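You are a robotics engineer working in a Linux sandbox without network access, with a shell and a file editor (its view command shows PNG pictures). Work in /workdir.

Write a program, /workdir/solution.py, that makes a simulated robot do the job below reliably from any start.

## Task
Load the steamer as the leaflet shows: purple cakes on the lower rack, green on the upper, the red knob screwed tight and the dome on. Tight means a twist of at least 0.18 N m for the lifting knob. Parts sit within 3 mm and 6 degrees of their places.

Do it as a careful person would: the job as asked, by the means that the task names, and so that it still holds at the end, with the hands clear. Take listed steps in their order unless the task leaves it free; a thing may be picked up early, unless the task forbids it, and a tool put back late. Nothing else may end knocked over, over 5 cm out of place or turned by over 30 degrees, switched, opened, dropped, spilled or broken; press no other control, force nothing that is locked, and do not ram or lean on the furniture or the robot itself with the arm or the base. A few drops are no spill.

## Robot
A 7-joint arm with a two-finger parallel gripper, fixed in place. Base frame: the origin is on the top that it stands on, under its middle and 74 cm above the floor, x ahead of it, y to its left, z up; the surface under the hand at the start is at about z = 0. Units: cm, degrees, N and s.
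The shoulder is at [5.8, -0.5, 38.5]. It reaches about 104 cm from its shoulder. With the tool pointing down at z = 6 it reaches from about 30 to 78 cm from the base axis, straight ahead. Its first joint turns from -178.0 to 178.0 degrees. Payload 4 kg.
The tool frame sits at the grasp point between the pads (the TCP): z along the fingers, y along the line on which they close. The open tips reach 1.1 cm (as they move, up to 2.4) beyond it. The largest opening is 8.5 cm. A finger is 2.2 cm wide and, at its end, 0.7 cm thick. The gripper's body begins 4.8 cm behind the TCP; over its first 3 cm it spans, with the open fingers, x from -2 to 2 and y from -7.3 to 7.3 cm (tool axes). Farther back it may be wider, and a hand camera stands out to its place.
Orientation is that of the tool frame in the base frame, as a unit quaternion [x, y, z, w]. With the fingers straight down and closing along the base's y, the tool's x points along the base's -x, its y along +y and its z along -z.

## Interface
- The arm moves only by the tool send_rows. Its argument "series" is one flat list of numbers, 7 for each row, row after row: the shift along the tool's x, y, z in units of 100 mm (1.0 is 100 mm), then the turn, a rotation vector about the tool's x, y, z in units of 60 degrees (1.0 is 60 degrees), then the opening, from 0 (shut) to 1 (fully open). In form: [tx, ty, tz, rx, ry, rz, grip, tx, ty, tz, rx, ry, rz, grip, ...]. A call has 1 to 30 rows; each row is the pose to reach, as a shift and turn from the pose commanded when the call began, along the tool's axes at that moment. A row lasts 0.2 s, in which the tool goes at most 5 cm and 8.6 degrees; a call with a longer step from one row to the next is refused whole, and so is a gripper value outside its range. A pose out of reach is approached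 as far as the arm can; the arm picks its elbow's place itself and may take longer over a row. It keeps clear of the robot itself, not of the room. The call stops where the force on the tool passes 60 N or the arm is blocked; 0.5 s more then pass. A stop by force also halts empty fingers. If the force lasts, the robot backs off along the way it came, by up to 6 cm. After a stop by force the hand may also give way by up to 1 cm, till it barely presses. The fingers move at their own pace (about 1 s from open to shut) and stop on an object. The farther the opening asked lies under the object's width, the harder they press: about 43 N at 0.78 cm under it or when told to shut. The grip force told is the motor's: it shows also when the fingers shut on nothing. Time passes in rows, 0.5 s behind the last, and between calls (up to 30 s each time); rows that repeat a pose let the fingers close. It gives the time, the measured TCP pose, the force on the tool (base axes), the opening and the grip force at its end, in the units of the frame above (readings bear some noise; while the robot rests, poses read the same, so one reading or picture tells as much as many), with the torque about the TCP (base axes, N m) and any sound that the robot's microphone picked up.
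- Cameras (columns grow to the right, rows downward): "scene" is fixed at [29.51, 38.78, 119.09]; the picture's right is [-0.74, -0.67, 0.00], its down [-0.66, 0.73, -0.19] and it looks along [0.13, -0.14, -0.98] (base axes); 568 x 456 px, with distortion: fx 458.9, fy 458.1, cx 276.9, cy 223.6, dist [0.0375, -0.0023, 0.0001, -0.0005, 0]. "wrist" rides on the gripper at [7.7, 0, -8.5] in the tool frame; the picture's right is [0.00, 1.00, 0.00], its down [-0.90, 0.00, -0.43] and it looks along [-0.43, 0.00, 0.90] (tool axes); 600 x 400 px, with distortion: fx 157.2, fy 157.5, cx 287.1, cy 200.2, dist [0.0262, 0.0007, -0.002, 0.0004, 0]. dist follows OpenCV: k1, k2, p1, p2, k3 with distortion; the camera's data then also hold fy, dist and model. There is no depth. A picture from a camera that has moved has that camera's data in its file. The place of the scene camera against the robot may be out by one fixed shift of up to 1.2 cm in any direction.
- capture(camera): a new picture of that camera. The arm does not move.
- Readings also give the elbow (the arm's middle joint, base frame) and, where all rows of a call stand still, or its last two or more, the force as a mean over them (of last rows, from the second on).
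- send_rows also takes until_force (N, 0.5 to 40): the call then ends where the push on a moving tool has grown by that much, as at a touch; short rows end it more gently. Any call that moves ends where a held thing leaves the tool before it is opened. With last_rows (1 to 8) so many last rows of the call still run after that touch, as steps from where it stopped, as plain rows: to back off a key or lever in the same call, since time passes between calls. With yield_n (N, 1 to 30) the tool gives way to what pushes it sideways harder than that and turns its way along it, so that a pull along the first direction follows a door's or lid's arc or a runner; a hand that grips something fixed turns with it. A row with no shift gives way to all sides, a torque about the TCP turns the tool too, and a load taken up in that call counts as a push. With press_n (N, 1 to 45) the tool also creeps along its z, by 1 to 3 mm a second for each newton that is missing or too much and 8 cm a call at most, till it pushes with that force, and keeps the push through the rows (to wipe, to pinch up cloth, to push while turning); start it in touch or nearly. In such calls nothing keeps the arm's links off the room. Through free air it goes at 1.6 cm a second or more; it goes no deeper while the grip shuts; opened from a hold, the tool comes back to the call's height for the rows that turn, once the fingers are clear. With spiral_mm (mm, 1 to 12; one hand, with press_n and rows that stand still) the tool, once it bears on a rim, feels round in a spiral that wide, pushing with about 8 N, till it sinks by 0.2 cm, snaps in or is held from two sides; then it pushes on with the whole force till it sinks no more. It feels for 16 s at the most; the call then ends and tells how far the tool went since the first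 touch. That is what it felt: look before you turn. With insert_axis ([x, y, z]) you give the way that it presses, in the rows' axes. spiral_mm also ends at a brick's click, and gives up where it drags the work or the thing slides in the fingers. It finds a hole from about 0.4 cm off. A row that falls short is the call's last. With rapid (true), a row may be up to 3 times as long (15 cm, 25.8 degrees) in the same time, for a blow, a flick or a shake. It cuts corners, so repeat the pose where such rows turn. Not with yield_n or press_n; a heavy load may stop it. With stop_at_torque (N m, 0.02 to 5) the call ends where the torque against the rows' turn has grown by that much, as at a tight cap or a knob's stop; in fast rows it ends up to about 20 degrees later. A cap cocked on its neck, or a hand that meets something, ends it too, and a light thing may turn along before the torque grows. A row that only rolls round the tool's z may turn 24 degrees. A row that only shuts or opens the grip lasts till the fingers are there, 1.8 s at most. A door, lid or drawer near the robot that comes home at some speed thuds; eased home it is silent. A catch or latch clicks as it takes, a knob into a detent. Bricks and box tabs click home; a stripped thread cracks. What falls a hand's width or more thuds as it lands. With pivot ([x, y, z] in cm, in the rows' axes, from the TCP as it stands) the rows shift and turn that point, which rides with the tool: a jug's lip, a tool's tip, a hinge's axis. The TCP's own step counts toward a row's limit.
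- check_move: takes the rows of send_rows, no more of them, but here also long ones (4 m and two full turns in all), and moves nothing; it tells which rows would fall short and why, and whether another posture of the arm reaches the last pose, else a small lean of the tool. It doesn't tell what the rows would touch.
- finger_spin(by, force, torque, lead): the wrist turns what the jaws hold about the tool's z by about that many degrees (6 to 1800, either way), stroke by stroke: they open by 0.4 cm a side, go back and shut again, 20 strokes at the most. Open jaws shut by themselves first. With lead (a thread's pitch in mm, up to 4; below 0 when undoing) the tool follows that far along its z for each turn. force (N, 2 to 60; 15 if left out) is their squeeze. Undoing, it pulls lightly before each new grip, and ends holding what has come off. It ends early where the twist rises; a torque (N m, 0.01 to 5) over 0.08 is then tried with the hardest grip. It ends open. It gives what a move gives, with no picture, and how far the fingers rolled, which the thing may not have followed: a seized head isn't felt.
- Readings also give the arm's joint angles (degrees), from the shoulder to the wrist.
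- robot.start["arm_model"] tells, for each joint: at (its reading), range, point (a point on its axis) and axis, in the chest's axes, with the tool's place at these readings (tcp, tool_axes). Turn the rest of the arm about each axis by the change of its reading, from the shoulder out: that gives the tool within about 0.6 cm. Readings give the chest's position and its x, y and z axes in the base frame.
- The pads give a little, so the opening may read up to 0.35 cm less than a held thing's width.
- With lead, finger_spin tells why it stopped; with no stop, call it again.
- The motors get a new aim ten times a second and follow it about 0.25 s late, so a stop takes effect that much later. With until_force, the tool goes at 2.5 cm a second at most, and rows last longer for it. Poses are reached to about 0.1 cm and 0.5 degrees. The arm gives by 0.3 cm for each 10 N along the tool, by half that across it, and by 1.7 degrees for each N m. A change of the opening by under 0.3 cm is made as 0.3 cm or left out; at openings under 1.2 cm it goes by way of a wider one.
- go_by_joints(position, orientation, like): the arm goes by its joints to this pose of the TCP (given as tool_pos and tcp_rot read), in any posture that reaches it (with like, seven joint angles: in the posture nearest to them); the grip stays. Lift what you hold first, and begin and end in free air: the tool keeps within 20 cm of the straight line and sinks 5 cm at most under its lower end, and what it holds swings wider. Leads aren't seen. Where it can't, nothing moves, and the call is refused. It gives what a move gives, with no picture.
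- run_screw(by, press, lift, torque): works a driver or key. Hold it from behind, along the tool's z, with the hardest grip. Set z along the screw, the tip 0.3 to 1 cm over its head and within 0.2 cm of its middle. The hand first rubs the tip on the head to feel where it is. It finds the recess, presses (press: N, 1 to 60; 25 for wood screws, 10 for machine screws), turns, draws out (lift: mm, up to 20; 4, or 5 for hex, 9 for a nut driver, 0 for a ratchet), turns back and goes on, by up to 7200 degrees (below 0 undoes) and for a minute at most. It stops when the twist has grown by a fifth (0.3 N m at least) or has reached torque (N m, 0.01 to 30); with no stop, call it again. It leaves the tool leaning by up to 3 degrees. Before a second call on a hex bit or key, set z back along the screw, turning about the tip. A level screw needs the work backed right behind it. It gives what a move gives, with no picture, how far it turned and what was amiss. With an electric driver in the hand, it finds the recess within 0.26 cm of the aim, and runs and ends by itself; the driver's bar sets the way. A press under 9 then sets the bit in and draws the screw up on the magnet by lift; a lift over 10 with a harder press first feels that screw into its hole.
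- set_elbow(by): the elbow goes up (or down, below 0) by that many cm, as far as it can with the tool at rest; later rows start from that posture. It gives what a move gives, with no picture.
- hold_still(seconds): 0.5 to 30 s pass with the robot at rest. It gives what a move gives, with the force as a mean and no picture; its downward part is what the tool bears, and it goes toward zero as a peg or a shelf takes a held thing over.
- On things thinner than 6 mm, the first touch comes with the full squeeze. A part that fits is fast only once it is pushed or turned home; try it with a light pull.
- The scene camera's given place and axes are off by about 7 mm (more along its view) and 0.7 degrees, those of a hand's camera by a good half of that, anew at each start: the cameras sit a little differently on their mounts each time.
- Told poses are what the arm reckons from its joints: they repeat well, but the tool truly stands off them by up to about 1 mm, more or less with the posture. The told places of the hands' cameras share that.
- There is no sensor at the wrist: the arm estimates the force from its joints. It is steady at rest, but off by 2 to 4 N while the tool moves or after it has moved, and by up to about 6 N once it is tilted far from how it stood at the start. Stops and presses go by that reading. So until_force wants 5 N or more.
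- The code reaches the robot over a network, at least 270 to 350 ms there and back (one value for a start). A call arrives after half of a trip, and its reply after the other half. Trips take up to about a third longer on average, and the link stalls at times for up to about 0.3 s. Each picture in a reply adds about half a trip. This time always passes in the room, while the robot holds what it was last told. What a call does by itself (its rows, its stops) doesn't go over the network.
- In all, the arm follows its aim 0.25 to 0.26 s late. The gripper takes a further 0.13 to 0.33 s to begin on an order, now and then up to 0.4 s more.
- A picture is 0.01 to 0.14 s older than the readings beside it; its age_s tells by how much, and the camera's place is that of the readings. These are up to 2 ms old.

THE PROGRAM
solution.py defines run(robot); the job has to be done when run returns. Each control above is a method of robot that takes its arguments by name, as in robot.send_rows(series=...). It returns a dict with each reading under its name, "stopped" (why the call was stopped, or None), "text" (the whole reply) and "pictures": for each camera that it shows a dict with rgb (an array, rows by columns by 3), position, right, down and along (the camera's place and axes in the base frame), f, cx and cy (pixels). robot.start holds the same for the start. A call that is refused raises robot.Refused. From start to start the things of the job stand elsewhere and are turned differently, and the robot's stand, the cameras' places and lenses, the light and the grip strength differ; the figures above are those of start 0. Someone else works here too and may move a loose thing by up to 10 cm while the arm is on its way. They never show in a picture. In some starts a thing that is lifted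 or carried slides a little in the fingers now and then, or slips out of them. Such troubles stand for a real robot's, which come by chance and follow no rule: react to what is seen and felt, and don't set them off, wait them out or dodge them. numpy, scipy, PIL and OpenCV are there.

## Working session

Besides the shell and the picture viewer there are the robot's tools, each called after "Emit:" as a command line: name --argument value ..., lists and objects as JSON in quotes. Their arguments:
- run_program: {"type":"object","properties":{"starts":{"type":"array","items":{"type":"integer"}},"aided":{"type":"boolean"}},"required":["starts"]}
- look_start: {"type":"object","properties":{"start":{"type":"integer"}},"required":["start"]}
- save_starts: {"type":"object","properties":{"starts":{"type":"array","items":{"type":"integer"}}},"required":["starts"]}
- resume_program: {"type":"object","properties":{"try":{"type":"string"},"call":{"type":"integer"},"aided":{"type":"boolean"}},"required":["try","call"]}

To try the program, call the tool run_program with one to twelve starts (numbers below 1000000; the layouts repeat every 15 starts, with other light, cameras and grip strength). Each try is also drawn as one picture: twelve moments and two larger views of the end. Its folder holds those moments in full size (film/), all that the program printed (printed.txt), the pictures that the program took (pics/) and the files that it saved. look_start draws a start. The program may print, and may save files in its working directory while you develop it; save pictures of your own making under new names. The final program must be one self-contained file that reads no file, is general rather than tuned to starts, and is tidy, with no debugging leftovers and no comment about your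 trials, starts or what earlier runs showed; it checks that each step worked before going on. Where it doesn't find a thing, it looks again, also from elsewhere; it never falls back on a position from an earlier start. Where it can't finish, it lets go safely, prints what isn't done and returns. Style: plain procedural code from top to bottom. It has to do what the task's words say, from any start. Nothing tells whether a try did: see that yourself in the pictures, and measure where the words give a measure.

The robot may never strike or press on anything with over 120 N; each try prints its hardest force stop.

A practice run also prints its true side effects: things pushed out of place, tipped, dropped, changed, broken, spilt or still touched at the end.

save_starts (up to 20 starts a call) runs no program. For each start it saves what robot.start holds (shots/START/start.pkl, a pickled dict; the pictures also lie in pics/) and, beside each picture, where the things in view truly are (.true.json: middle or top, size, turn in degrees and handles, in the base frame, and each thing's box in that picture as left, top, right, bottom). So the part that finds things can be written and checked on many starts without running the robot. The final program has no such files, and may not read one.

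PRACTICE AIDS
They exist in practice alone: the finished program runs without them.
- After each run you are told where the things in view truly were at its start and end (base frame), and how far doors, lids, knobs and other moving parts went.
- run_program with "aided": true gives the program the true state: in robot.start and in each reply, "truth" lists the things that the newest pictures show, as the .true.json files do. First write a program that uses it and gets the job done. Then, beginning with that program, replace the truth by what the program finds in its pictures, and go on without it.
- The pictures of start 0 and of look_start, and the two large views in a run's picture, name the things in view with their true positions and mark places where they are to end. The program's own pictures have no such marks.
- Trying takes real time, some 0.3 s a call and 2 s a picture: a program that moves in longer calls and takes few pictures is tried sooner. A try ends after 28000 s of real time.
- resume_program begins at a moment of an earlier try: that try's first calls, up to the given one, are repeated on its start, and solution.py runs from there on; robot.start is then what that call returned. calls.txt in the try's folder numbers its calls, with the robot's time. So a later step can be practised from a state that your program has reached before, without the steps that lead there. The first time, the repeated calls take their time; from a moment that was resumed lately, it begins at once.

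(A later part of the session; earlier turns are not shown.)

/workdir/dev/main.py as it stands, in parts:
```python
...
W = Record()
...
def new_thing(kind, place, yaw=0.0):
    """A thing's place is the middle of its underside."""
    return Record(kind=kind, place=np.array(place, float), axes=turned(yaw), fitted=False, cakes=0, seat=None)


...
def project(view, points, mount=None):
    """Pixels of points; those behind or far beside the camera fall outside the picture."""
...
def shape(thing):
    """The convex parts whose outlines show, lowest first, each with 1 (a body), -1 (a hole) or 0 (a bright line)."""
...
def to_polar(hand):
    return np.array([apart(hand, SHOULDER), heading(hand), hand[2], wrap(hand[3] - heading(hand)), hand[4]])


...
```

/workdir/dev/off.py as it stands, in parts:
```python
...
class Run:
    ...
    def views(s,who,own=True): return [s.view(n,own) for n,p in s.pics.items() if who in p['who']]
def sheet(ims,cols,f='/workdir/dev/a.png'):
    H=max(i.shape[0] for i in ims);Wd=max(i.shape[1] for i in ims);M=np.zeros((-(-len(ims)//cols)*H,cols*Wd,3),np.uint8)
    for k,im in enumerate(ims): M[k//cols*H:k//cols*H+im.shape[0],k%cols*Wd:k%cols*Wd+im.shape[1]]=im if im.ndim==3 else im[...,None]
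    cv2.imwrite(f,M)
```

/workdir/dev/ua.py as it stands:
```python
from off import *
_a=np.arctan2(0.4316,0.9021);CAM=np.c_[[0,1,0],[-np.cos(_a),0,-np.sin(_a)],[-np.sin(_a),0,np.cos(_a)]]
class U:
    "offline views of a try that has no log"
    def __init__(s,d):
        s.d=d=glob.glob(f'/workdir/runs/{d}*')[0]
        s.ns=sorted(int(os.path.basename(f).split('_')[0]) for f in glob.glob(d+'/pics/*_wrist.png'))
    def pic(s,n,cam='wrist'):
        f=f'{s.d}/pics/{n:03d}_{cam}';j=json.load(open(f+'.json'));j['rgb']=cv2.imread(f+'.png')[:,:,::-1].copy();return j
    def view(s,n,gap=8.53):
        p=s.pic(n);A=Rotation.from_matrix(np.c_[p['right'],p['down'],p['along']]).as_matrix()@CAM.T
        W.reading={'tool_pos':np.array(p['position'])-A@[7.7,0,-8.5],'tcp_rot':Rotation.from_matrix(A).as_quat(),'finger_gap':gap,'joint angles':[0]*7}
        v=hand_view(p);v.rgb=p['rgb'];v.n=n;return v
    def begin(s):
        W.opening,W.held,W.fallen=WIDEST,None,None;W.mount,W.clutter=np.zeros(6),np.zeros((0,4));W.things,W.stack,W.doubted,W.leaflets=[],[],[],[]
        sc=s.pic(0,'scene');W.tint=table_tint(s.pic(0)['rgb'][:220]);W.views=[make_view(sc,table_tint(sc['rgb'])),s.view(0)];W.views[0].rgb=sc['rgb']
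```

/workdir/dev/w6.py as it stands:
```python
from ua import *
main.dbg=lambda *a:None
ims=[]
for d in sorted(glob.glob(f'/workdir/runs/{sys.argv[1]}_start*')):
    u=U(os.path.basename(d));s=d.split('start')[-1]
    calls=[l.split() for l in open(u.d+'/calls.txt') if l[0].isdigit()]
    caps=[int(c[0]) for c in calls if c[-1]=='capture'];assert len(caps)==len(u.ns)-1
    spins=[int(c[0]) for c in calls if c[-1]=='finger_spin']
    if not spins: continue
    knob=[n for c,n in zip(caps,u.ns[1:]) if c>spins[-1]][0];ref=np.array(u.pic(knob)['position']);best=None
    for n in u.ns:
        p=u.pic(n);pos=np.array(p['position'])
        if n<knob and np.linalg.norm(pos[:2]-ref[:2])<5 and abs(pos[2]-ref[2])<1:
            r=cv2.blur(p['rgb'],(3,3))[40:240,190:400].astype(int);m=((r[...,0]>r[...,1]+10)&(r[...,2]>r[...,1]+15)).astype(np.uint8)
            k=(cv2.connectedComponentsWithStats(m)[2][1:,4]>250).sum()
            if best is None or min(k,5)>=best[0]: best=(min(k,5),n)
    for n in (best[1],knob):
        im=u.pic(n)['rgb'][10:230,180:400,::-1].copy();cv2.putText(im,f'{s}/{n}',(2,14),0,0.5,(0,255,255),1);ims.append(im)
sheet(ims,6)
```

View /workdir/dev/a.png

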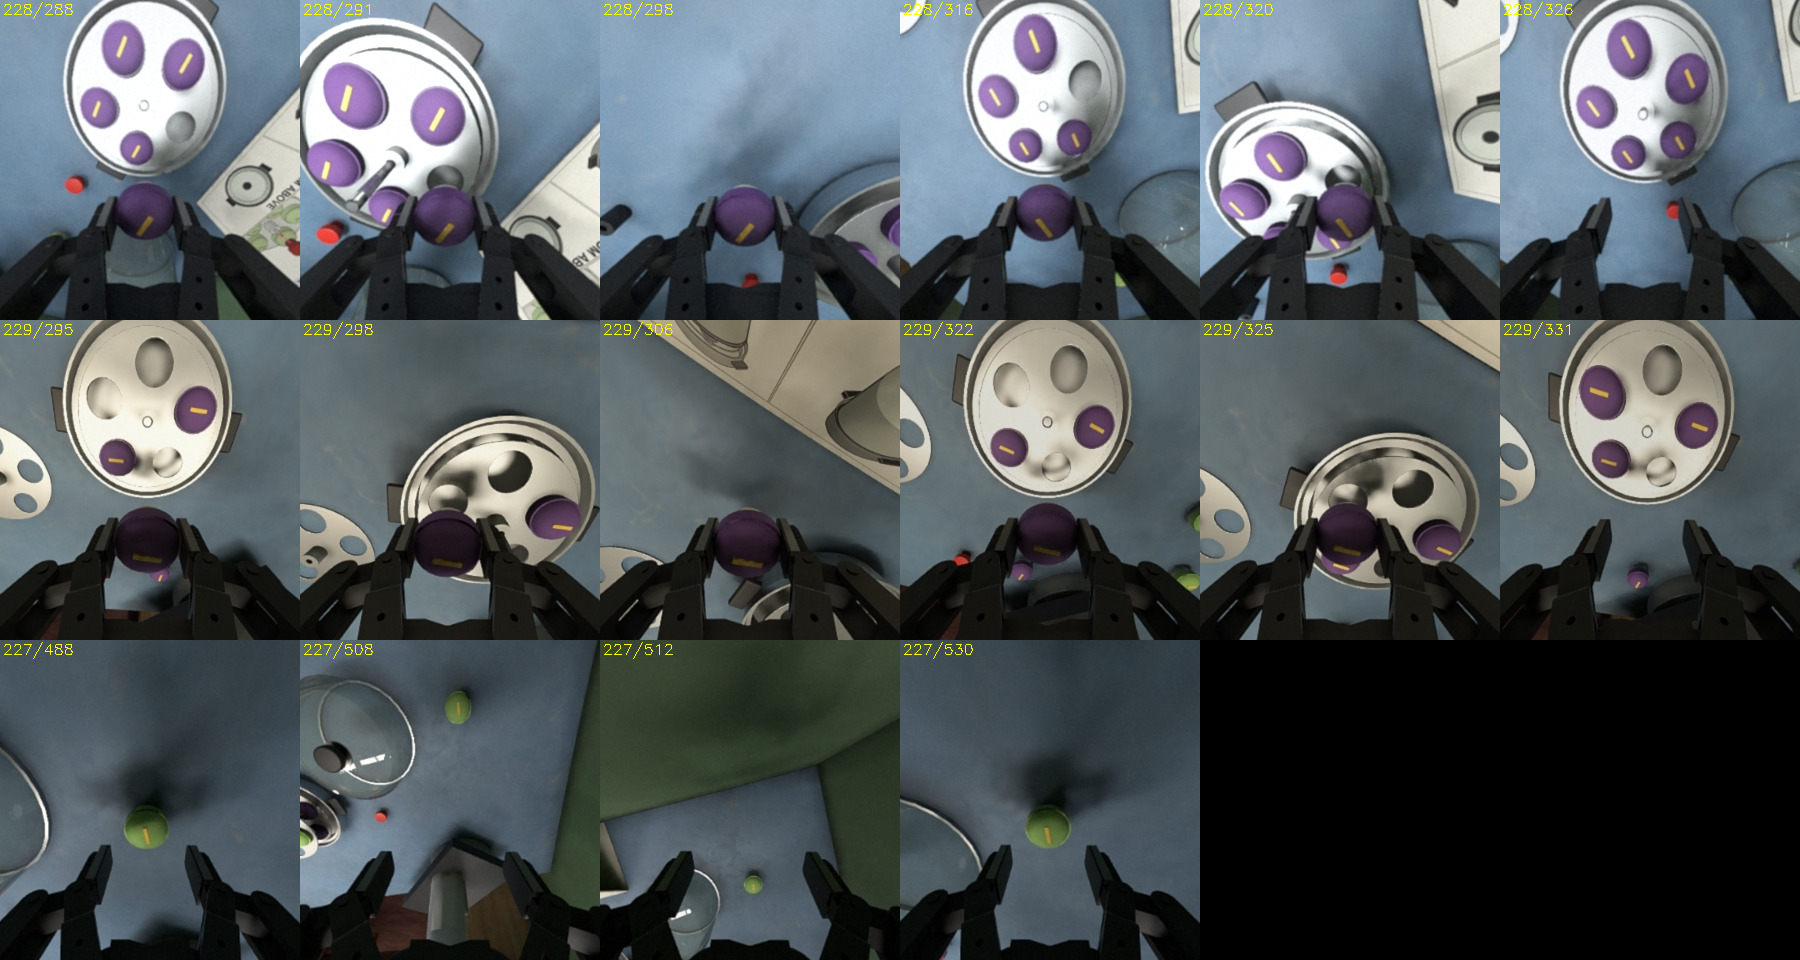

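```bash
cd /workdir/dev; cat > w9.py <<'F'
from ua import *
main.dbg=lambda *a:None
for s in (50,65,80,95,230):
    u=U(f'038_start{s}');u.begin()
    calls=[l.split() for l in open(u.d+'/calls.txt') if l[0].isdigit()]
    caps=[(int(c[0]),float(c[1])) for c in calls if c[-1]=='capture']
    H=[(n,c,u.view(n).hand) for c,n in zip(caps,u.ns[1:]) if c[0]>330]
    print(s,[(n,c,*np.round(h,1).tolist(),round(float(to_polar(h)[3]),1)) for n,c,h in H if h[0]>95])
    fs=sorted(glob.glob(u.d+'/film/*'));g=[cv2.imread(f,0) for f in fs]
    v=W.views[0];L=new_thing('leaflet',(74.6,-2.6,0),-45)
    sc=g[0].shape[1]/v.rgb.shape[1]
    P=(project(v,L.place+np.array([(x,y,0.4+x*1.732) for x in (2,5,8,11,13) for y in (8,12,16,19)])@L.axes.T)*sc).astype(np.float32)
    out=[]
    for f,im in zip(fs[1:],g[1:]):
        Q,ok,err=cv2.calcOpticalFlowPyrLK(g[1],im,P[:,None],None,winSize=(15,15),maxLevel=0)
        out.append((os.path.basename(f)[3:-4],np.round(np.median(Q[:,0]-P,0),1).tolist()))
    print('   ',out)
F
python3 w9.py
```

```text
50 [(468, (416, 752.1), 101.2, 14.4, 7.8, 6.2, 55.1, -2.4)]
    [('36s', [0.0, 0.0]), ('82s', [0.0, 0.20000000298023224]), ('120s', [0.0, 0.0]), ('172s', [0.0, 0.0]), ('272s', [0.0, 0.0]), ('380s', [0.0, -0.0]), ('591s', [0.0, -0.0]), ('697s', [0.0, 0.0]), ('814s', [0.0, 0.0]), ('1030s', [0.4000000059604645, -0.10000000149011612]), ('1168s', [0.30000001192092896, 0.0])]
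65 [(470, (418, 777.0), 101.5, 14.5, 7.7, -1.3, 60.6, -9.9)]
    [('38s', [0.0, 0.0]), ('86s', [0.0, -0.0]), ('129s', [0.0, 0.0]), ('183s', [-0.0, 0.0]), ('262s', [0.0, 0.0]), ('399s', [-0.0, -0.0]), ('555s', [-0.0, 0.0]), ('690s', [0.0, 0.0]), ('808s', [0.0, -0.10000000149011612]), ('1042s', [0.0, -0.10000000149011612]), ('1202s', [0.0, 0.0])]
80 [(450, (401, 747.9), 101.1, 14.6, 7.7, 6.4, 55.1, -2.3)]
    [('36s', [0.0, 0.0]), ('74s', [0.0, 0.0]), ('123s', [0.0, 0.0]), ('176s', [0.0, 0.0]), ('265s', [0.0, 0.0]), ('365s', [0.0, 0.0]), ('503s', [0.0, 0.0]), ('697s', [0.0, -0.0]), ('817s', [0.0, -0.10000000149011612]), ('1013s', [0.0, -0.10000000149011612]), ('1146s', [0.0, 0.0])]
95 [(463, (412, 729.7), 101.2, 14.6, 7.8, 3.4, 55.2, -5.4)]
    [('35s', [0.0, 0.0]), ('75s', [-0.0, 0.0]), ('131s', [0.0, 0.0]), ('186s', [0.0, 0.0]), ('264s', [0.0, 0.0]), ('367s', [0.0, 0.0]), ('504s', [0.0, 0.0]), ('657s', [0.0, 0.0]), ('809s', [0.20000000298023224, 0.0]), ('995s', [0.20000000298023224, 0.0]), ('1130s', [0.30000001192092896, -0.10000000149011612])]
230 [(473, (420, 768.1), 101.2, 14.4, 7.8, 5.8, 55.1, -2.8)]
    [('36s', [0.0, 0.0]), ('83s', [0.0, 0.10000000149011612]), ('121s', [0.0, 0.0]), ('194s', [0.0, -0.0]), ('270s', [0.0, -0.0]), ('414s', [-0.0, -0.0]), ('568s', [-0.0, -0.0]), ('703s', [-0.0, -0.0]), ('824s', [0.5, 0.0]), ('1044s', [0.4000000059604645, -0.4000000059604645]), ('1178s', [0.6000000238418579, 0.0])]
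```

```bash
cd /workdir/dev; cat > w10.py <<'F'
from ua import *
ims=[]
for s in (50,230,65):
    fs=sorted(glob.glob(f'/workdir/runs/038_start{s}/film/*'));g=[cv2.imread(f) for f in fs];print(g[0].shape)
    for k in (8,9,10,11):
        d=np.clip(128+2*(g[k].astype(int)-g[1]),0,255).astype(np.uint8)[:260,:340].copy()
        cv2.putText(d,f'{s} '+os.path.basename(fs[k]),(2,250),0,0.5,(0,255,255),1);ims.append(d)
sheet(ims,4)
F
python3 w10.py
```

```text
(400, 640, 3)
(400, 640, 3)
(400, 640, 3)
```

View /workdir/dev/a.png

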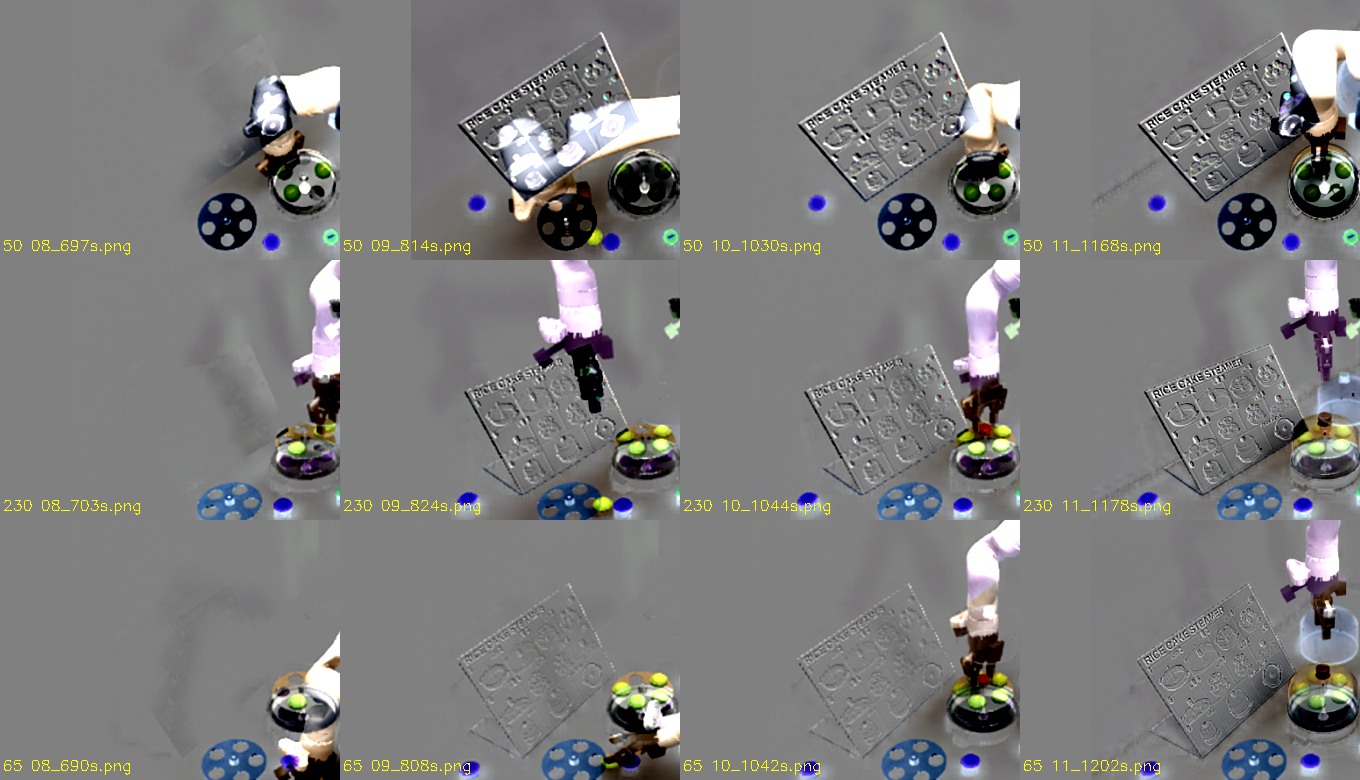

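Emit:
run_program --starts '[232,233,234,235,236,237,238,239,240,241,242,243]'

```text
start 232: the program ran to its end; ended at 1235 s after 562 calls; force stops 0; side effects: none; picture: runs/039_start232/film.png
truly, at the start (base frame, cm): spacer tube middle [39.5, 13.4, 1.6], turned 124.0 degrees; steaming rack middle [53.6, 27.0, 1.2], turned -146.0 degrees; purple cake cup middle [18.7, -1.0, 1.9], turned -108.0 degrees; purple cake cup middle [26.8, -19.9, 1.9], turned -91.0 degrees; purple cake cup middle [71.2, 31.8, 1.9], turned 102.0 degrees; purple cake cup middle [26.3, 11.2, 1.9], turned 138.0 degrees; purple cake cup middle [38.2, -18.8, 1.9], turned 35.0 degrees; spacer tube middle [31.6, 2.0, 1.6], turned 176.0 degrees; steaming rack middle [69.8, 7.7, 1.2], turned -133.0 degrees; green cake cup middle [50.8, 47.0, 1.9], turned -60.0 degrees; green cake cup middle [85.3, 11.7, 1.9], turned 118.0 degrees; green cake cup middle [31.0, -11.4, 1.9], turned -75.0 degrees; green cake cup middle [25.2, -40.2, 1.9], turned -98.0 degrees; green cake cup middle [78.1, 23.4, 1.9], turned 153.0 degrees; glass dome middle [44.8, -34.3, 7.6], turned -135.0 degrees; lifting knob middle [37.1, 8.6, 1.2], turned 166.0 degrees
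truly, at the end (base frame, cm): steaming rack middle [48.9, -3.5, 11.2], turned -172.0 degrees; steaming rack middle [48.9, -3.5, 5.8], turned -136.0 degrees; green cake cup middle [49.7, -9.0, 10.7], turned -135.0 degrees; green cake cup middle [43.8, -5.9, 10.7], turned 45.0 degrees; green cake cup middle [51.5, 1.4, 10.7], turned -134.0 degrees; green cake cup middle [45.0, 0.5, 10.7], turned 44.0 degrees; green cake cup middle [54.3, -4.6, 10.7], turned 43.0 degrees; glass dome middle [48.8, -3.6, 11.0], turned -98.0 degrees; steamer pan middle [48.8, -3.5, 6.7], turned -135.0 degrees; leaflet middle [75.7, -15.9, 13.3], turned -135.0 degrees
Trouble: the fingers did not get hold of the spacer.
The steamer is loaded.

start 233: the program ran to its end; ended at 1142 s after 500 calls; force stops 0; side effects: none; picture: runs/039_start233/film.png
truly, at the start (base frame, cm): spacer tube middle [21.8, -33.8, 1.6], turned -168.0 degrees; steaming rack middle [22.5, 7.6, 1.2], turned -2.0 degrees; purple cake cup middle [20.2, -40.9, 1.9], turned 157.0 degrees; purple cake cup middle [42.8, -61.8, 1.9], turned -4.0 degrees; purple cake cup middle [59.9, 23.1, 1.9], turned -158.0 degrees; purple cake cup middle [19.0, -13.3, 1.9], turned -133.0 degrees; purple cake cup middle [37.4, -45.9, 1.9], turned 158.0 degrees; spacer tube middle [50.6, -9.8, 1.6], turned -67.0 degrees; steaming rack middle [44.8, 5.6, 1.2], turned -90.0 degrees; green cake cup middle [21.5, 23.8, 1.9], turned -5.0 degrees; green cake cup middle [51.0, 22.6, 1.9], turned -41.0 degrees; green cake cup middle [20.1, -50.9, 1.9], turned 7.0 degrees; green cake cup middle [27.1, -52.8, 1.9], turned 3.0 degrees; green cake cup middle [32.0, 22.1, 1.9], turned -137.0 degrees; glass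 dome middle [53.9, -42.4, 7.6], turned -90.0 degrees; lifting knob middle [33.3, -37.3, 1.2], turned 63.0 degrees
truly, at the end (base frame, cm): steaming rack middle [36.9, -17.9, 11.2], turned -55.0 degrees; purple cake cup middle [32.4, -14.5, 5.3], turned 89.0 degrees; purple cake cup middle [38.7, -12.6, 5.3], turned -92.0 degrees; purple cake cup middle [32.4, -21.2, 5.3], turned -90.0 degrees; steaming rack middle [37.0, -17.9, 5.8], turned -163.0 degrees; green cake cup middle [41.5, -21.3, 10.7], turned -91.0 degrees; green cake cup middle [31.5, -17.8, 10.7], turned -91.0 degrees; green cake cup middle [35.1, -23.3, 10.7], turned 89.0 degrees; green cake cup middle [35.3, -12.6, 10.7], turned 90.0 degrees; green cake cup middle [41.5, -14.7, 10.7], turned 88.0 degrees; glass dome middle [37.1, -17.9, 11.0], turned -78.0 degrees; lifting knob middle [36.9, -17.9, 13.6], turned 39.0 degrees; steamer pan middle [36.9, -17.9, 6.7], turned -91.0 degrees; leaflet middle [64.9, -7.1, 13.3], turned -91.0 degrees
The steamer is loaded.

start 234: the program ran to its end; ended at 1191 s after 551 calls; force stops 0; side effects: none; picture: runs/039_start234/film.png
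truly, at the start (base frame, cm): spacer tube middle [44.1, 29.1, 1.6], turned 20.0 degrees; steaming rack middle [63.6, 29.4, 1.2], turned -135.0 degrees; purple cake cup middle [41.5, -6.9, 1.9], turned -143.0 degrees; purple cake cup middle [31.8, -1.7, 1.9], turned -72.0 degrees; purple cake cup middle [51.0, 21.7, 1.9], turned 76.0 degrees; purple cake cup middle [40.4, 9.3, 1.9], turned 155.0 degrees; purple cake cup middle [39.5, 18.6, 1.9], turned 55.0 degrees; spacer tube middle [23.7, 12.2, 1.6], turned -23.0 degrees; steaming rack middle [77.6, 15.6, 1.2], turned -137.0 degrees; green cake cup middle [59.7, 49.0, 1.9], turned -2.0 degrees; green cake cup middle [74.8, 38.3, 1.9], turned -130.0 degrees; green cake cup middle [25.5, -8.8, 1.9], turned -9.0 degrees; green cake cup middle [21.0, -20.5, 1.9], turned -90.0 degrees; green cake cup middle [87.7, 26.3, 1.9], turned 80.0 degrees; glass dome middle [46.1, -29.8, 7.6], turned -52.0 degrees; lifting knob middle [46.3, 15.4, 1.2], turned -77.0 degrees
truly, at the end (base frame, cm): steaming rack middle [55.9, 3.6, 11.2], turned -171.0 degrees; steaming rack middle [56.0, 3.6, 5.8], turned -135.0 degrees; green cake cup middle [56.7, -2.0, 10.7], turned 44.0 degrees; green cake cup middle [61.4, 2.7, 10.7], turned -135.0 degrees; green cake cup middle [58.5, 8.6, 10.7], turned 44.0 degrees; green cake cup middle [51.9, 7.5, 10.7], turned 46.0 degrees; green cake cup middle [50.9, 1.1, 10.7], turned 46.0 degrees; glass dome middle [55.8, 3.6, 11.0], turned 2.0 degrees; steamer pan middle [55.9, 3.6, 6.7], turned -135.0 degrees; leaflet middle [81.8, -9.6, 13.3], turned -135.0 degrees
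Trouble: the dome slipped out of the fingers.
The steamer is loaded.

start 235: the program ran to its end; ended at 1436 s after 647 calls; force stops 0; side effects: none; picture: runs/039_start235/film.png
truly, at the start (base frame, cm): spacer tube middle [47.6, -17.9, 1.6], turned 54.0 degrees; steaming rack middle [60.3, -12.9, 1.2], turned 177.0 degrees; purple cake cup middle [19.6, -23.2, 1.9], turned 164.0 degrees; purple cake cup middle [28.3, -20.6, 1.9], turned -27.0 degrees; purple cake cup middle [80.0, -27.6, 1.9], turned -175.0 degrees; purple cake cup middle [36.2, -14.7, 1.9], turned -85.0 degrees; purple cake cup middle [20.8, -34.5, 1.9], turned 35.0 degrees; spacer tube middle [78.9, -15.5, 1.6], turned -90.0 degrees; steaming rack middle [66.8, -41.4, 1.2], turned 175.0 degrees; green cake cup middle [74.9, -2.8, 1.9], turned -38.0 degrees; green cake cup middle [81.9, -37.1, 1.9], turned 128.0 degrees; green cake cup middle [11.9, -25.5, 1.9], turned -89.0 degrees; green cake cup middle [3.0, -23.4, 1.9], turned -142.0 degrees; green cake cup middle [84.7, -14.5, 1.9], turned 167.0 degrees; glass dome middle [12.5, -53.8, 7.6], turned -129.0 degrees; lifting knob middle [4.1, -31.3, 1.2], turned 8.0 degrees
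truly, at the end (base frame, cm): steaming rack middle [42.0, -37.1, 11.2], turned 144.0 degrees; purple cake cup middle [45.4, -32.6, 5.3], turned -1.0 degrees; steaming rack middle [42.0, -37.1, 5.8], turned 36.0 degrees; green cake cup middle [47.4, -35.4, 10.7], turned 0.0 degrees; green cake cup middle [38.6, -41.4, 10.7], turned 1.0 degrees; green cake cup middle [42.1, -31.4, 10.7], turned 0.0 degrees; green cake cup middle [45.2, -41.6, 10.7], turned 179.0 degrees; green cake cup middle [36.7, -35.2, 10.7], turned 179.0 degrees; glass dome middle [42.0, -37.1, 11.0], turned -92.0 degrees; steamer pan middle [42.0, -37.0, 6.7], turned 180.0 degrees; leaflet middle [53.8, -64.6, 13.3], turned 179.0 degrees
Trouble: the green cake slipped out of the fingers.
The steamer is loaded.

start 236: the program ran to its end; ended at 1108 s after 501 calls; force stops 0; side effects: none; picture: runs/039_start236/film.png
truly, at the start (base frame, cm): spacer tube middle [32.4, 14.4, 1.6], turned -87.0 degrees; steaming rack middle [57.0, 21.7, 1.2], turned -135.0 degrees; purple cake cup middle [25.0, 1.3, 1.9], turned 130.0 degrees; purple cake cup middle [30.3, -26.5, 1.9], turned 123.0 degrees; purple cake cup middle [65.9, 44.5, 1.9], turned -97.0 degrees; purple cake cup middle [24.7, -21.0, 1.9], turned -85.0 degrees; purple cake cup middle [35.4, -18.8, 1.9], turned 68.0 degrees; spacer tube middle [37.5, 23.7, 1.6], turned -136.0 degrees; steaming rack middle [71.0, 7.7, 1.2], turned -135.0 degrees; green cake cup middle [44.0, 41.8, 1.9], turned 63.0 degrees; green cake cup middle [71.3, 27.5, 1.9], turned 116.0 degrees; green cake cup middle [13.6, -24.5, 1.9], turned -116.0 degrees; green cake cup middle [20.2, -33.8, 1.9], turned 46.0 degrees;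 green cake cup middle [95.1, 5.4, 1.9], turned -171.0 degrees; glass dome middle [43.3, -33.9, 7.6], turned -132.0 degrees; lifting knob middle [47.8, 29.8, 1.2], turned -55.0 degrees
truly, at the end (base frame, cm): steaming rack middle [48.9, -3.5, 11.2], turned -171.0 degrees; steaming rack middle [48.8, -3.5, 5.8], turned -135.0 degrees; green cake cup middle [44.8, 0.4, 10.7], turned 44.0 degrees; green cake cup middle [51.3, 1.5, 10.7], turned 45.0 degrees; green cake cup middle [43.8, -6.0, 10.7], turned -136.0 degrees; green cake cup middle [54.3, -4.4, 10.7], turned 44.0 degrees; green cake cup middle [49.6, -9.0, 10.7], turned -137.0 degrees; glass dome middle [48.9, -3.4, 11.0], turned -94.0 degrees; steamer pan middle [48.8, -3.5, 6.7], turned -135.0 degrees; leaflet middle [74.7, -16.7, 13.3], turned -135.0 degrees
The steamer is loaded.

start 237: the program ran to its end; ended at 1161 s after 551 calls; force stops 0; side effects: none; picture: runs/039_start237/film.png
truly, at the start (base frame, cm): spacer tube middle [43.6, 10.4, 1.6], turned -165.0 degrees; steaming rack middle [56.7, 20.0, 1.2], turned -135.0 degrees; purple cake cup middle [24.2, -3.3, 1.9], turned -136.0 degrees; purple cake cup middle [26.2, -18.1, 1.9], turned -102.0 degrees; purple cake cup middle [75.1, 27.8, 1.9], turned -102.0 degrees; purple cake cup middle [33.4, 10.6, 1.9], turned -142.0 degrees; purple cake cup middle [14.2, -24.0, 1.9], turned 36.0 degrees; spacer tube middle [38.5, 15.6, 1.6], turned -3.0 degrees; steaming rack middle [71.0, 7.7, 1.2], turned -135.0 degrees; green cake cup middle [67.9, 38.3, 1.9], turned -68.0 degrees; green cake cup middle [87.1, 12.2, 1.9], turned -51.0 degrees; green cake cup middle [14.7, -5.9, 1.9], turned -23.0 degrees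; green cake cup middle [20.9, -33.4, 1.9], turned 47.0 degrees; green cake cup middle [41.6, 37.1, 1.9], turned 22.0 degrees; glass dome middle [38.2, -27.6, 7.6], turned -135.0 degrees; lifting knob middle [32.3, -14.8, 1.2], turned -37.0 degrees
truly, at the end (base frame, cm): steaming rack middle [48.9, -3.4, 5.8], turned -135.0 degrees; purple cake cup middle [47.9, 2.1, 5.3], turned -133.0 degrees; steaming rack middle [48.9, -3.5, 11.2], turned -171.0 degrees; green cake cup middle [49.7, -9.1, 10.7], turned -133.0 degrees; green cake cup middle [44.9, 0.4, 10.7], turned -135.0 degrees; green cake cup middle [51.3, 1.5, 10.7], turned 46.0 degrees; green cake cup middle [43.8, -6.1, 10.7], turned 45.0 degrees; green cake cup middle [54.3, -4.4, 10.7], turned 44.0 degrees; glass dome middle [48.8, -3.4, 11.0], turned -99.0 degrees; steamer pan middle [48.8, -3.5, 6.7], turned -135.0 degrees; leaflet middle [74.7, -16.7, 13.3], turned -135.0 degrees
The steamer is loaded.

start 238: the program ran to its end; ended at 1130 s after 542 calls; force stops 0; side effects: none; picture: runs/039_start238/film.png
truly, at the start (base frame, cm): spacer tube middle [43.8, 12.5, 1.6], turned 139.0 degrees; steaming rack middle [47.0, 34.4, 1.2], turned -44.0 degrees; purple cake cup middle [25.8, -4.9, 1.9], turned -146.0 degrees; purple cake cup middle [26.7, -16.2, 1.9], turned 48.0 degrees; purple cake cup middle [62.3, 39.8, 1.9], turned -34.0 degrees; purple cake cup middle [31.2, 18.6, 1.9], turned -81.0 degrees; purple cake cup middle [32.1, -8.8, 1.9], turned 38.0 degrees; spacer tube middle [35.3, 13.8, 1.6], turned 72.0 degrees; steaming rack middle [74.5, 11.2, 1.2], turned -135.0 degrees; green cake cup middle [62.8, 29.6, 1.9], turned -127.0 degrees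; green cake cup middle [90.5, 17.5, 1.9], turned -138.0 degrees; green cake cup middle [17.4, -12.6, 1.9], turned -68.0 degrees; green cake cup middle [17.9, -25.5, 1.9], turned -57.0 degrees; green cake cup middle [81.4, 24.9, 1.9], turned 47.0 degrees; glass dome middle [41.8, -27.8, 7.6], turned -179.0 degrees; lifting knob middle [33.6, 3.5, 1.2], turned 89.0 degrees
truly, at the end (base frame, cm): steaming rack middle [52.4, 0.1, 11.2], turned -99.0 degrees; purple cake cup middle [51.4, 5.6, 5.3], turned 44.0 degrees; steaming rack middle [52.4, 0.1, 5.8], turned -136.0 degrees; green cake cup middle [54.9, 5.1, 10.7], turned -134.0 degrees; green cake cup middle [48.4, 4.0, 10.7], turned -135.0 degrees; green cake cup middle [47.4, -2.5, 10.7], turned 45.0 degrees; green cake cup middle [53.2, -5.6, 10.7], turned 46.0 degrees; green cake cup middle [57.8, -0.8, 10.7], turned 44.0 degrees; glass dome middle [52.4, 0.1, 11.0], turned -143.0 degrees; steamer pan middle [52.3, 0.0, 6.7], turned -135.0 degrees; leaflet middle [81.3, -10.0, 13.3], turned -135.0 degrees
The steamer is loaded.

start 239: the program ran to its end; ended at 1186 s after 540 calls; force stops 0; side effects: none; picture: runs/039_start239/film.png
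truly, at the start (base frame, cm): spacer tube middle [41.7, 16.6, 1.6], turned 27.0 degrees; steaming rack middle [50.8, 36.4, 1.2], turned -38.0 degrees; purple cake cup middle [28.6, 0.6, 1.9], turned 173.0 degrees; purple cake cup middle [40.4, -16.5, 1.9], turned -119.0 degrees; purple cake cup middle [66.5, 44.9, 1.9], turned -91.0 degrees; purple cake cup middle [35.3, -10.2, 1.9], turned -108.0 degrees; purple cake cup middle [32.9, 10.2, 1.9], turned -95.0 degrees; spacer tube middle [60.8, -11.5, 1.6], turned 166.0 degrees; steaming rack middle [74.5, 11.2, 1.2], turned -135.0 degrees; green cake cup middle [69.0, 28.3, 1.9], turned -112.0 degrees; green cake cup middle [77.8, 26.3, 1.9], turned -151.0 degrees; green cake cup middle [23.0, -13.8, 1.9], turned -13.0 degrees; green cake cup middle [16.8, -23.3, 1.9], turned 129.0 degrees; green cake cup middle [60.6, 25.0, 1.9], turned 104.0 degrees; glass dome middle [47.3, -30.5, 7.6], turned -131.0 degrees; lifting knob middle [37.0, 21.7, 1.2], turned -94.0 degrees
truly, at the end (base frame, cm): steaming rack middle [52.3, 0.1, 11.2], turned -99.0 degrees; purple cake cup middle [51.4, 5.5, 5.3], turned -134.0 degrees; steaming rack middle [52.4, 0.1, 5.8], turned -135.0 degrees; green cake cup middle [57.7, -0.9, 10.7], turned -134.0 degrees; green cake cup middle [48.4, 4.0, 10.7], turned -134.0 degrees; green cake cup middle [47.3, -2.6, 10.7], turned 46.0 degrees; green cake cup middle [53.2, -5.6, 10.7], turned -133.0 degrees; green cake cup middle [54.9, 5.0, 10.7], turned 44.0 degrees; glass dome middle [52.2, 0.0, 11.0], turned -95.0 degrees; steamer pan middle [52.3, 0.0, 6.7], turned -135.0 degrees; leaflet middle [77.8, -13.7, 13.3], turned -135.0 degrees
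Trouble: there is no room to grip the spacer.
The steamer is loaded.

start 240: the program ran to its end; ended at 1199 s after 525 calls; force stops 0; side effects: none; picture: runs/039_start240/film.png
truly, at the start (base frame, cm): spacer tube middle [44.9, 20.1, 1.6], turned 22.0 degrees; steaming rack middle [60.5, 30.6, 1.2], turned -132.0 degrees; purple cake cup middle [35.0, 24.5, 1.9], turned 173.0 degrees; purple cake cup middle [30.2, 9.6, 1.9], turned -36.0 degrees; purple cake cup middle [82.8, 41.2, 1.9], turned 161.0 degrees; purple cake cup middle [33.2, 0.7, 1.9], turned 55.0 degrees; purple cake cup middle [24.3, -24.3, 1.9], turned 102.0 degrees; spacer tube middle [64.9, 0.6, 1.6], turned 74.0 degrees; steaming rack middle [74.5, 18.3, 1.2], turned -135.0 degrees; green cake cup middle [38.4, 37.6, 1.9], turned 73.0 degrees; green cake cup middle [97.1, 18.4, 1.9], turned 28.0 degrees; green cake cup middle [20.6, 4.3, 1.9], turned -157.0 degrees; green cake cup middle [28.6, -11.7, 1.9], turned -52.0 degrees; green cake cup middle [86.7, 27.6, 1.9], turned 59.0 degrees; glass dome middle [44.5, -20.6, 7.6], turned -130.0 degrees; lifting knob middle [39.5, 17.8, 1.2], turned -143.0 degrees
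truly, at the end (base frame, cm): steaming rack middle [52.4, 7.1, 11.2], turned -172.0 degrees; purple cake cup middle [46.8, 8.0, 5.3], turned -136.0 degrees; steaming rack middle [52.4, 7.2, 5.8], turned -136.0 degrees; green cake cup middle [57.8, 6.3, 10.7], turned 45.0 degrees; green cake cup middle [53.1, 1.6, 10.7], turned 44.0 degrees; green cake cup middle [47.3, 4.6, 10.7], turned -135.0 degrees; green cake cup middle [54.9, 12.1, 10.7], turned 42.0 degrees; green cake cup middle [48.4, 11.1, 10.7], turned 45.0 degrees; glass dome middle [52.4, 7.2, 11.0], turned -93.0 degrees; steamer pan middle [52.3, 7.1, 6.7], turned -135.0 degrees; leaflet middle [78.3, -6.1, 13.3], turned -135.0 degrees
The steamer is loaded.

start 241: the program ran to its end; ended at 1304 s after 592 calls; force stops 0; side effects: none; picture: runs/039_start241/film.png
truly, at the start (base frame, cm): spacer tube middle [57.2, -11.4, 1.6], turned -143.0 degrees; steaming rack middle [67.2, -25.3, 1.2], turned 178.0 degrees; purple cake cup middle [30.9, -21.1, 1.9], turned 166.0 degrees; purple cake cup middle [12.7, -23.3, 1.9], turned -98.0 degrees; purple cake cup middle [83.2, -32.7, 1.9], turned -95.0 degrees; purple cake cup middle [49.5, -20.0, 1.9], turned 2.0 degrees; purple cake cup middle [39.8, -9.3, 1.9], turned 44.0 degrees; spacer tube middle [18.3, -21.5, 1.6], turned -174.0 degrees; steaming rack middle [66.0, -44.1, 1.2], turned 179.0 degrees; green cake cup middle [75.8, -7.8, 1.9], turned -163.0 degrees; green cake cup middle [82.6, -52.4, 1.9], turned -115.0 degrees; green cake cup middle [23.7, -18.1, 1.9], turned -179.0 degrees; green cake cup middle [0.4, -32.7, 1.9], turned 0.0 degrees; green cake cup middle [81.6, -44.4, 1.9], turned -91.0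 degrees; glass dome middle [14.9, -52.0, 7.6], turned 148.0 degrees; lifting knob middle [46.6, -14.2, 1.2], turned -84.0 degrees
truly, at the end (base frame, cm): steaming rack middle [42.1, -36.9, 11.2], turned 145.0 degrees; steaming rack middle [42.2, -36.9, 5.8], turned -179.0 degrees; green cake cup middle [45.4, -41.4, 10.7], turned -177.0 degrees; green cake cup middle [36.7, -35.2, 10.7], turned 179.0 degrees; green cake cup middle [41.9, -31.2, 10.7], turned -177.0 degrees; green cake cup middle [47.3, -35.0, 10.7], turned 1.0 degrees; green cake cup middle [38.8, -41.4, 10.7], turned -177.0 degrees; glass dome middle [42.1, -36.9, 11.0], turned -177.0 degrees; steamer pan middle [42.1, -36.9, 6.7], turned -179.0 degrees; leaflet middle [51.0, -64.7, 13.3], turned 180.0 degrees
Trouble: the spacer slipped out of the fingers.
The steamer is loaded.

start 242: the program ran to its end; ended at 1213 s after 559 calls; force stops 0; side effects: none; picture: runs/039_start242/film.png
truly, at the start (base frame, cm): spacer tube middle [39.7, 27.4, 1.6], turned -72.0 degrees; steaming rack middle [57.0, 28.7, 1.2], turned -135.0 degrees; purple cake cup middle [23.3, 18.4, 1.9], turned -132.0 degrees; purple cake cup middle [33.8, 18.2, 1.9], turned 56.0 degrees; purple cake cup middle [48.8, 42.0, 1.9], turned 115.0 degrees; purple cake cup middle [22.7, 2.6, 1.9], turned 161.0 degrees; purple cake cup middle [25.7, -15.2, 1.9], turned -127.0 degrees; spacer tube middle [45.3, 20.3, 1.6], turned -17.0 degrees; steaming rack middle [69.7, 14.8, 1.2], turned -131.0 degrees; green cake cup middle [66.9, 39.2, 1.9], turned -137.0 degrees; green cake cup middle [74.7, 31.5, 1.9], turned 177.0 degrees; green cake cup middle [15.5, -4.9, 1.9], turned -40.0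 degrees; green cake cup middle [19.2, -29.8, 1.9], turned 126.0 degrees; green cake cup middle [63.4, 50.5, 1.9], turned 104.0 degrees; glass dome middle [38.6, -22.6, 7.6], turned -132.0 degrees; lifting knob middle [30.7, -5.8, 1.2], turned -67.0 degrees
truly, at the end (base frame, cm): steaming rack middle [48.9, 3.5, 11.2], turned -170.0 degrees; purple cake cup middle [47.9, 9.0, 5.3], turned 45.0 degrees; steaming rack middle [48.9, 3.6, 5.8], turned -135.0 degrees; green cake cup middle [54.4, 2.7, 10.7], turned -133.0 degrees; green cake cup middle [43.9, 0.9, 10.7], turned -133.0 degrees; green cake cup middle [51.3, 8.5, 10.7], turned 45.0 degrees; green cake cup middle [44.8, 7.4, 10.7], turned -134.0 degrees; green cake cup middle [49.7, -2.0, 10.7], turned 47.0 degrees; glass dome middle [48.9, 3.5, 11.0], turned -94.0 degrees; steamer pan middle [48.8, 3.6, 6.7], turned -135.0 degrees; leaflet middle [74.7, -9.6, 13.3], turned -135.0 degrees
The steamer is loaded.

start 243: the program ran to its end; ended at 1262 s after 575 calls; force stops 0; side effects: none; picture: runs/039_start243/film.png
truly, at the start (base frame, cm): spacer tube middle [24.1, 22.2, 1.6], turned -90.0 degrees; steaming rack middle [64.0, 42.9, 1.2], turned -135.0 degrees; purple cake cup middle [42.1, 29.3, 1.9], turned -172.0 degrees; purple cake cup middle [32.1, 5.2, 1.9], turned -116.0 degrees; purple cake cup middle [73.7, 58.4, 1.9], turned -161.0 degrees; purple cake cup middle [33.1, 18.2, 1.9], turned 169.0 degrees; purple cake cup middle [38.6, 36.3, 1.9], turned 139.0 degrees; spacer tube middle [51.7, 38.6, 1.6], turned -55.0 degrees; steaming rack middle [77.6, 29.3, 1.2], turned -138.0 degrees; green cake cup middle [55.3, 53.6, 1.9], turned -118.0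 degrees; green cake cup middle [90.0, 40.7, 1.9], turned -143.0 degrees; green cake cup middle [25.2, -12.5, 1.9], turned 130.0 degrees; green cake cup middle [29.9, -3.9, 1.9], turned -2.0 degrees; green cake cup middle [82.1, 46.6, 1.9], turned -120.0 degrees; glass dome middle [44.8, -12.7, 7.6], turned 134.0 degrees; lifting knob middle [39.9, 8.2, 1.2], turned 160.0 degrees
truly, at the end (base frame, cm): steaming rack middle [55.9, 17.7, 11.2], turned -171.0 degrees; purple cake cup middle [55.0, 23.2, 5.3], turned -135.0 degrees; steaming rack middle [55.8, 17.8, 5.8], turned -135.0 degrees; green cake cup middle [50.8, 15.2, 10.7], turned -137.0 degrees; green cake cup middle [51.9, 21.6, 10.7], turned -136.0 degrees; green cake cup middle [56.6, 12.2, 10.7], turned -136.0 degrees; green cake cup middle [58.4, 22.6, 10.7], turned -136.0 degrees; green cake cup middle [61.3, 16.8, 10.7], turned -136.0 degrees; glass dome middle [55.9, 17.9, 11.0], turned 172.0 degrees; steamer pan middle [55.8, 17.7, 6.7], turned -135.0 degrees; leaflet middle [83.1, 5.3, 13.3], turned -136.0 degrees
The steamer is loaded.
```

```bash
cd /workdir/dev; python3 w6.py 039; cp a.png b.png; cat > w7.py <<'F'
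from ua import *
main.dbg=lambda *a:None
for s,lo,hi in ((232,60,140),(239,60,330),(234,500,600),(241,60,400),(235,330,640)):
    u=U(f'039_start{s}');u.begin()
    calls=[l.split() for l in open(u.d+'/calls.txt') if l[0].isdigit()]
    caps=[int(c[0]) for c in calls if c[-1]=='capture']
    print(s,' '.join('%d:(%d,%d,%d)'%(n,*np.round(u.view(n).hand[:3])) for c,n in zip(caps,u.ns[1:]) if lo<c<hi))
F
python3 w7.py | fold -w 220
```

```text
232 81:(54,25,7) 86:(56,26,14) 96:(51,-1,18) 98:(46,-1,18) 102:(46,-6,18) 105:(51,-7,18) 117:(32,2,9) 127:(41,-3,19) 129:(49,-4,19) 137:(41,-3,18) 142:(70,8,8) 147:(70,8,8) 151:(37,-5,18) 153:(49,-4,18) 158:(49,-4,9) 162
:(41,-4,17) 167:(38,-19,8)
239 81:(51,33,13) 86:(53,33,7) 90:(54,35,14) 100:(54,3,18) 102:(49,3,18) 107:(49,-3,18) 111:(54,-3,18) 118:(61,-12,8) 132:(20,23,31) 135:(34,17,31) 138:(39,0,31) 140:(35,-16,31) 142:(23,-29,31) 144:(6,-27,31) 148:(35,-50
,31) 150:(56,-29,31) 152:(64,0,31) 155:(56,29,31) 160:(54,-14,8) 169:(45,0,19) 171:(52,0,19) 180:(45,0,17) 184:(74,11,8) 190:(74,11,8) 193:(40,-2,18) 195:(52,0,18) 202:(52,0,8) 206:(45,-1,18) 210:(35,-10,8) 219:(47,5,18)
 222:(51,6,11) 229:(47,5,18) 233:(40,-16,8) 242:(48,6,19) 245:(50,-5,11) 251:(47,6,17) 259:(33,10,8) 266:(45,2,19) 270:(57,3,11) 276:(47,2,18) 280:(29,1,8) 288:(36,-12,8) 299:(36,-12,8) 306:(48,-6,18) 309:(47,1,11) 316:(
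48,-6,17) 320:(66,45,8) 329:(68,18,8) 336:(68,18,8) 343:(45,0,19) 347:(56,-4,11) 353:(46,0,17) 357:(42,17,8) 364:(45,0,19) 367:(52,0,19) 374:(45,0,18)
234 558:(49,6,17) 559:(49,6,17) 563:(46,-31,20) 577:(45,-30,31) 581:(47,-30,31) 584:(47,-29,31) 588:(49,6,17) 592:(45,-33,20) 599:(56,4,32) 608:(56,4,23)
241 81:(45,-36,18) 84:(41,-33,18) 88:(37,-37,18) 92:(41,-41,18) 96:(18,-22,8) 105:(22,-28,8) 123:(22,-28,8) 133:(37,-32,19) 136:(42,-37,19) 145:(37,-32,18) 150:(66,-44,8) 159:(64,-2,8) 167:(64,-2,8) 172:(64,-2,8) 176:(31
,-32,18) 178:(42,-37,18) 183:(42,-37,9) 187:(35,-34,18) 192:(49,-20,8) 199:(35,-34,18) 203:(39,-32,11) 209:(35,-34,18) 214:(31,-21,8) 221:(35,-34,19) 224:(42,-43,11) 231:(35,-34,18) 235:(40,-9,8) 245:(39,-30,19) 248:(45,
-32,11) 255:(39,-30,18) 267:(13,-23,8) 275:(18,-30,8) 291:(18,-30,8) 301:(46,-31,19) 304:(37,-39,11) 311:(45,-32,17) 315:(83,-32,8) 322:(66,-8,8) 331:(66,-8,8) 339:(39,-30,19) 342:(47,-39,11) 348:(39,-32,17) 352:(58,-11,
8) 365:(57,-12,22) 368:(58,-12,22) 374:(57,-10,22) 381:(57,-12,13) 384:(58,-11,13) 390:(57,-10,13) 396:(57,-11,8) 404:(37,-32,19) 406:(42,-37,19) 415:(37,-32,17) 419:(67,-25,8) 424:(67,-25,8) 428:(36,-27,18) 430:(42,-37,
18) 435:(42,-37,13) 439:(38,-31,18) 444:(24,-18,8)
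235 378:(12,-26,8) 390:(35,-39,19) 393:(42,-31,17) 399:(35,-39,17) 403:(81,-37,8) 414:(64,-29,8) 425:(64,-30,8) 433:(45,-30,19) 436:(39,-42,17) 442:(44,-33,18) 446:(3,-24,8) 457:(2,-23,22) 460:(3,-24,22) 463:(4,-23,22) 4
90:(-15,-41,8) 503:(-13,-37,22) 506:(-13,-36,13) 521:(-13,-45,8) 535:(-13,-39,22) 538:(-13,-39,13) 560:(75,-3,8) 569:(36,-41,18) 572:(47,-35,17) 578:(38,-40,17) 582:(84,-15,8) 589:(70,-14,8) 598:(70,-14,8) 605:(35,-35,19
) 608:(36,-35,17) 614:(35,-35,18) 623:(-14,-44,8) 639:(34,-38,19) 642:(45,-42,17) 648:(35,-38,18) 652:(4,-31,8) 660:(39,-30,18) 662:(42,-37,18) 683:(39,-30,17) 684:(39,-30,17) 688:(13,-53,20) 690:(13,-54,20) 697:(42,-37,
32)
```

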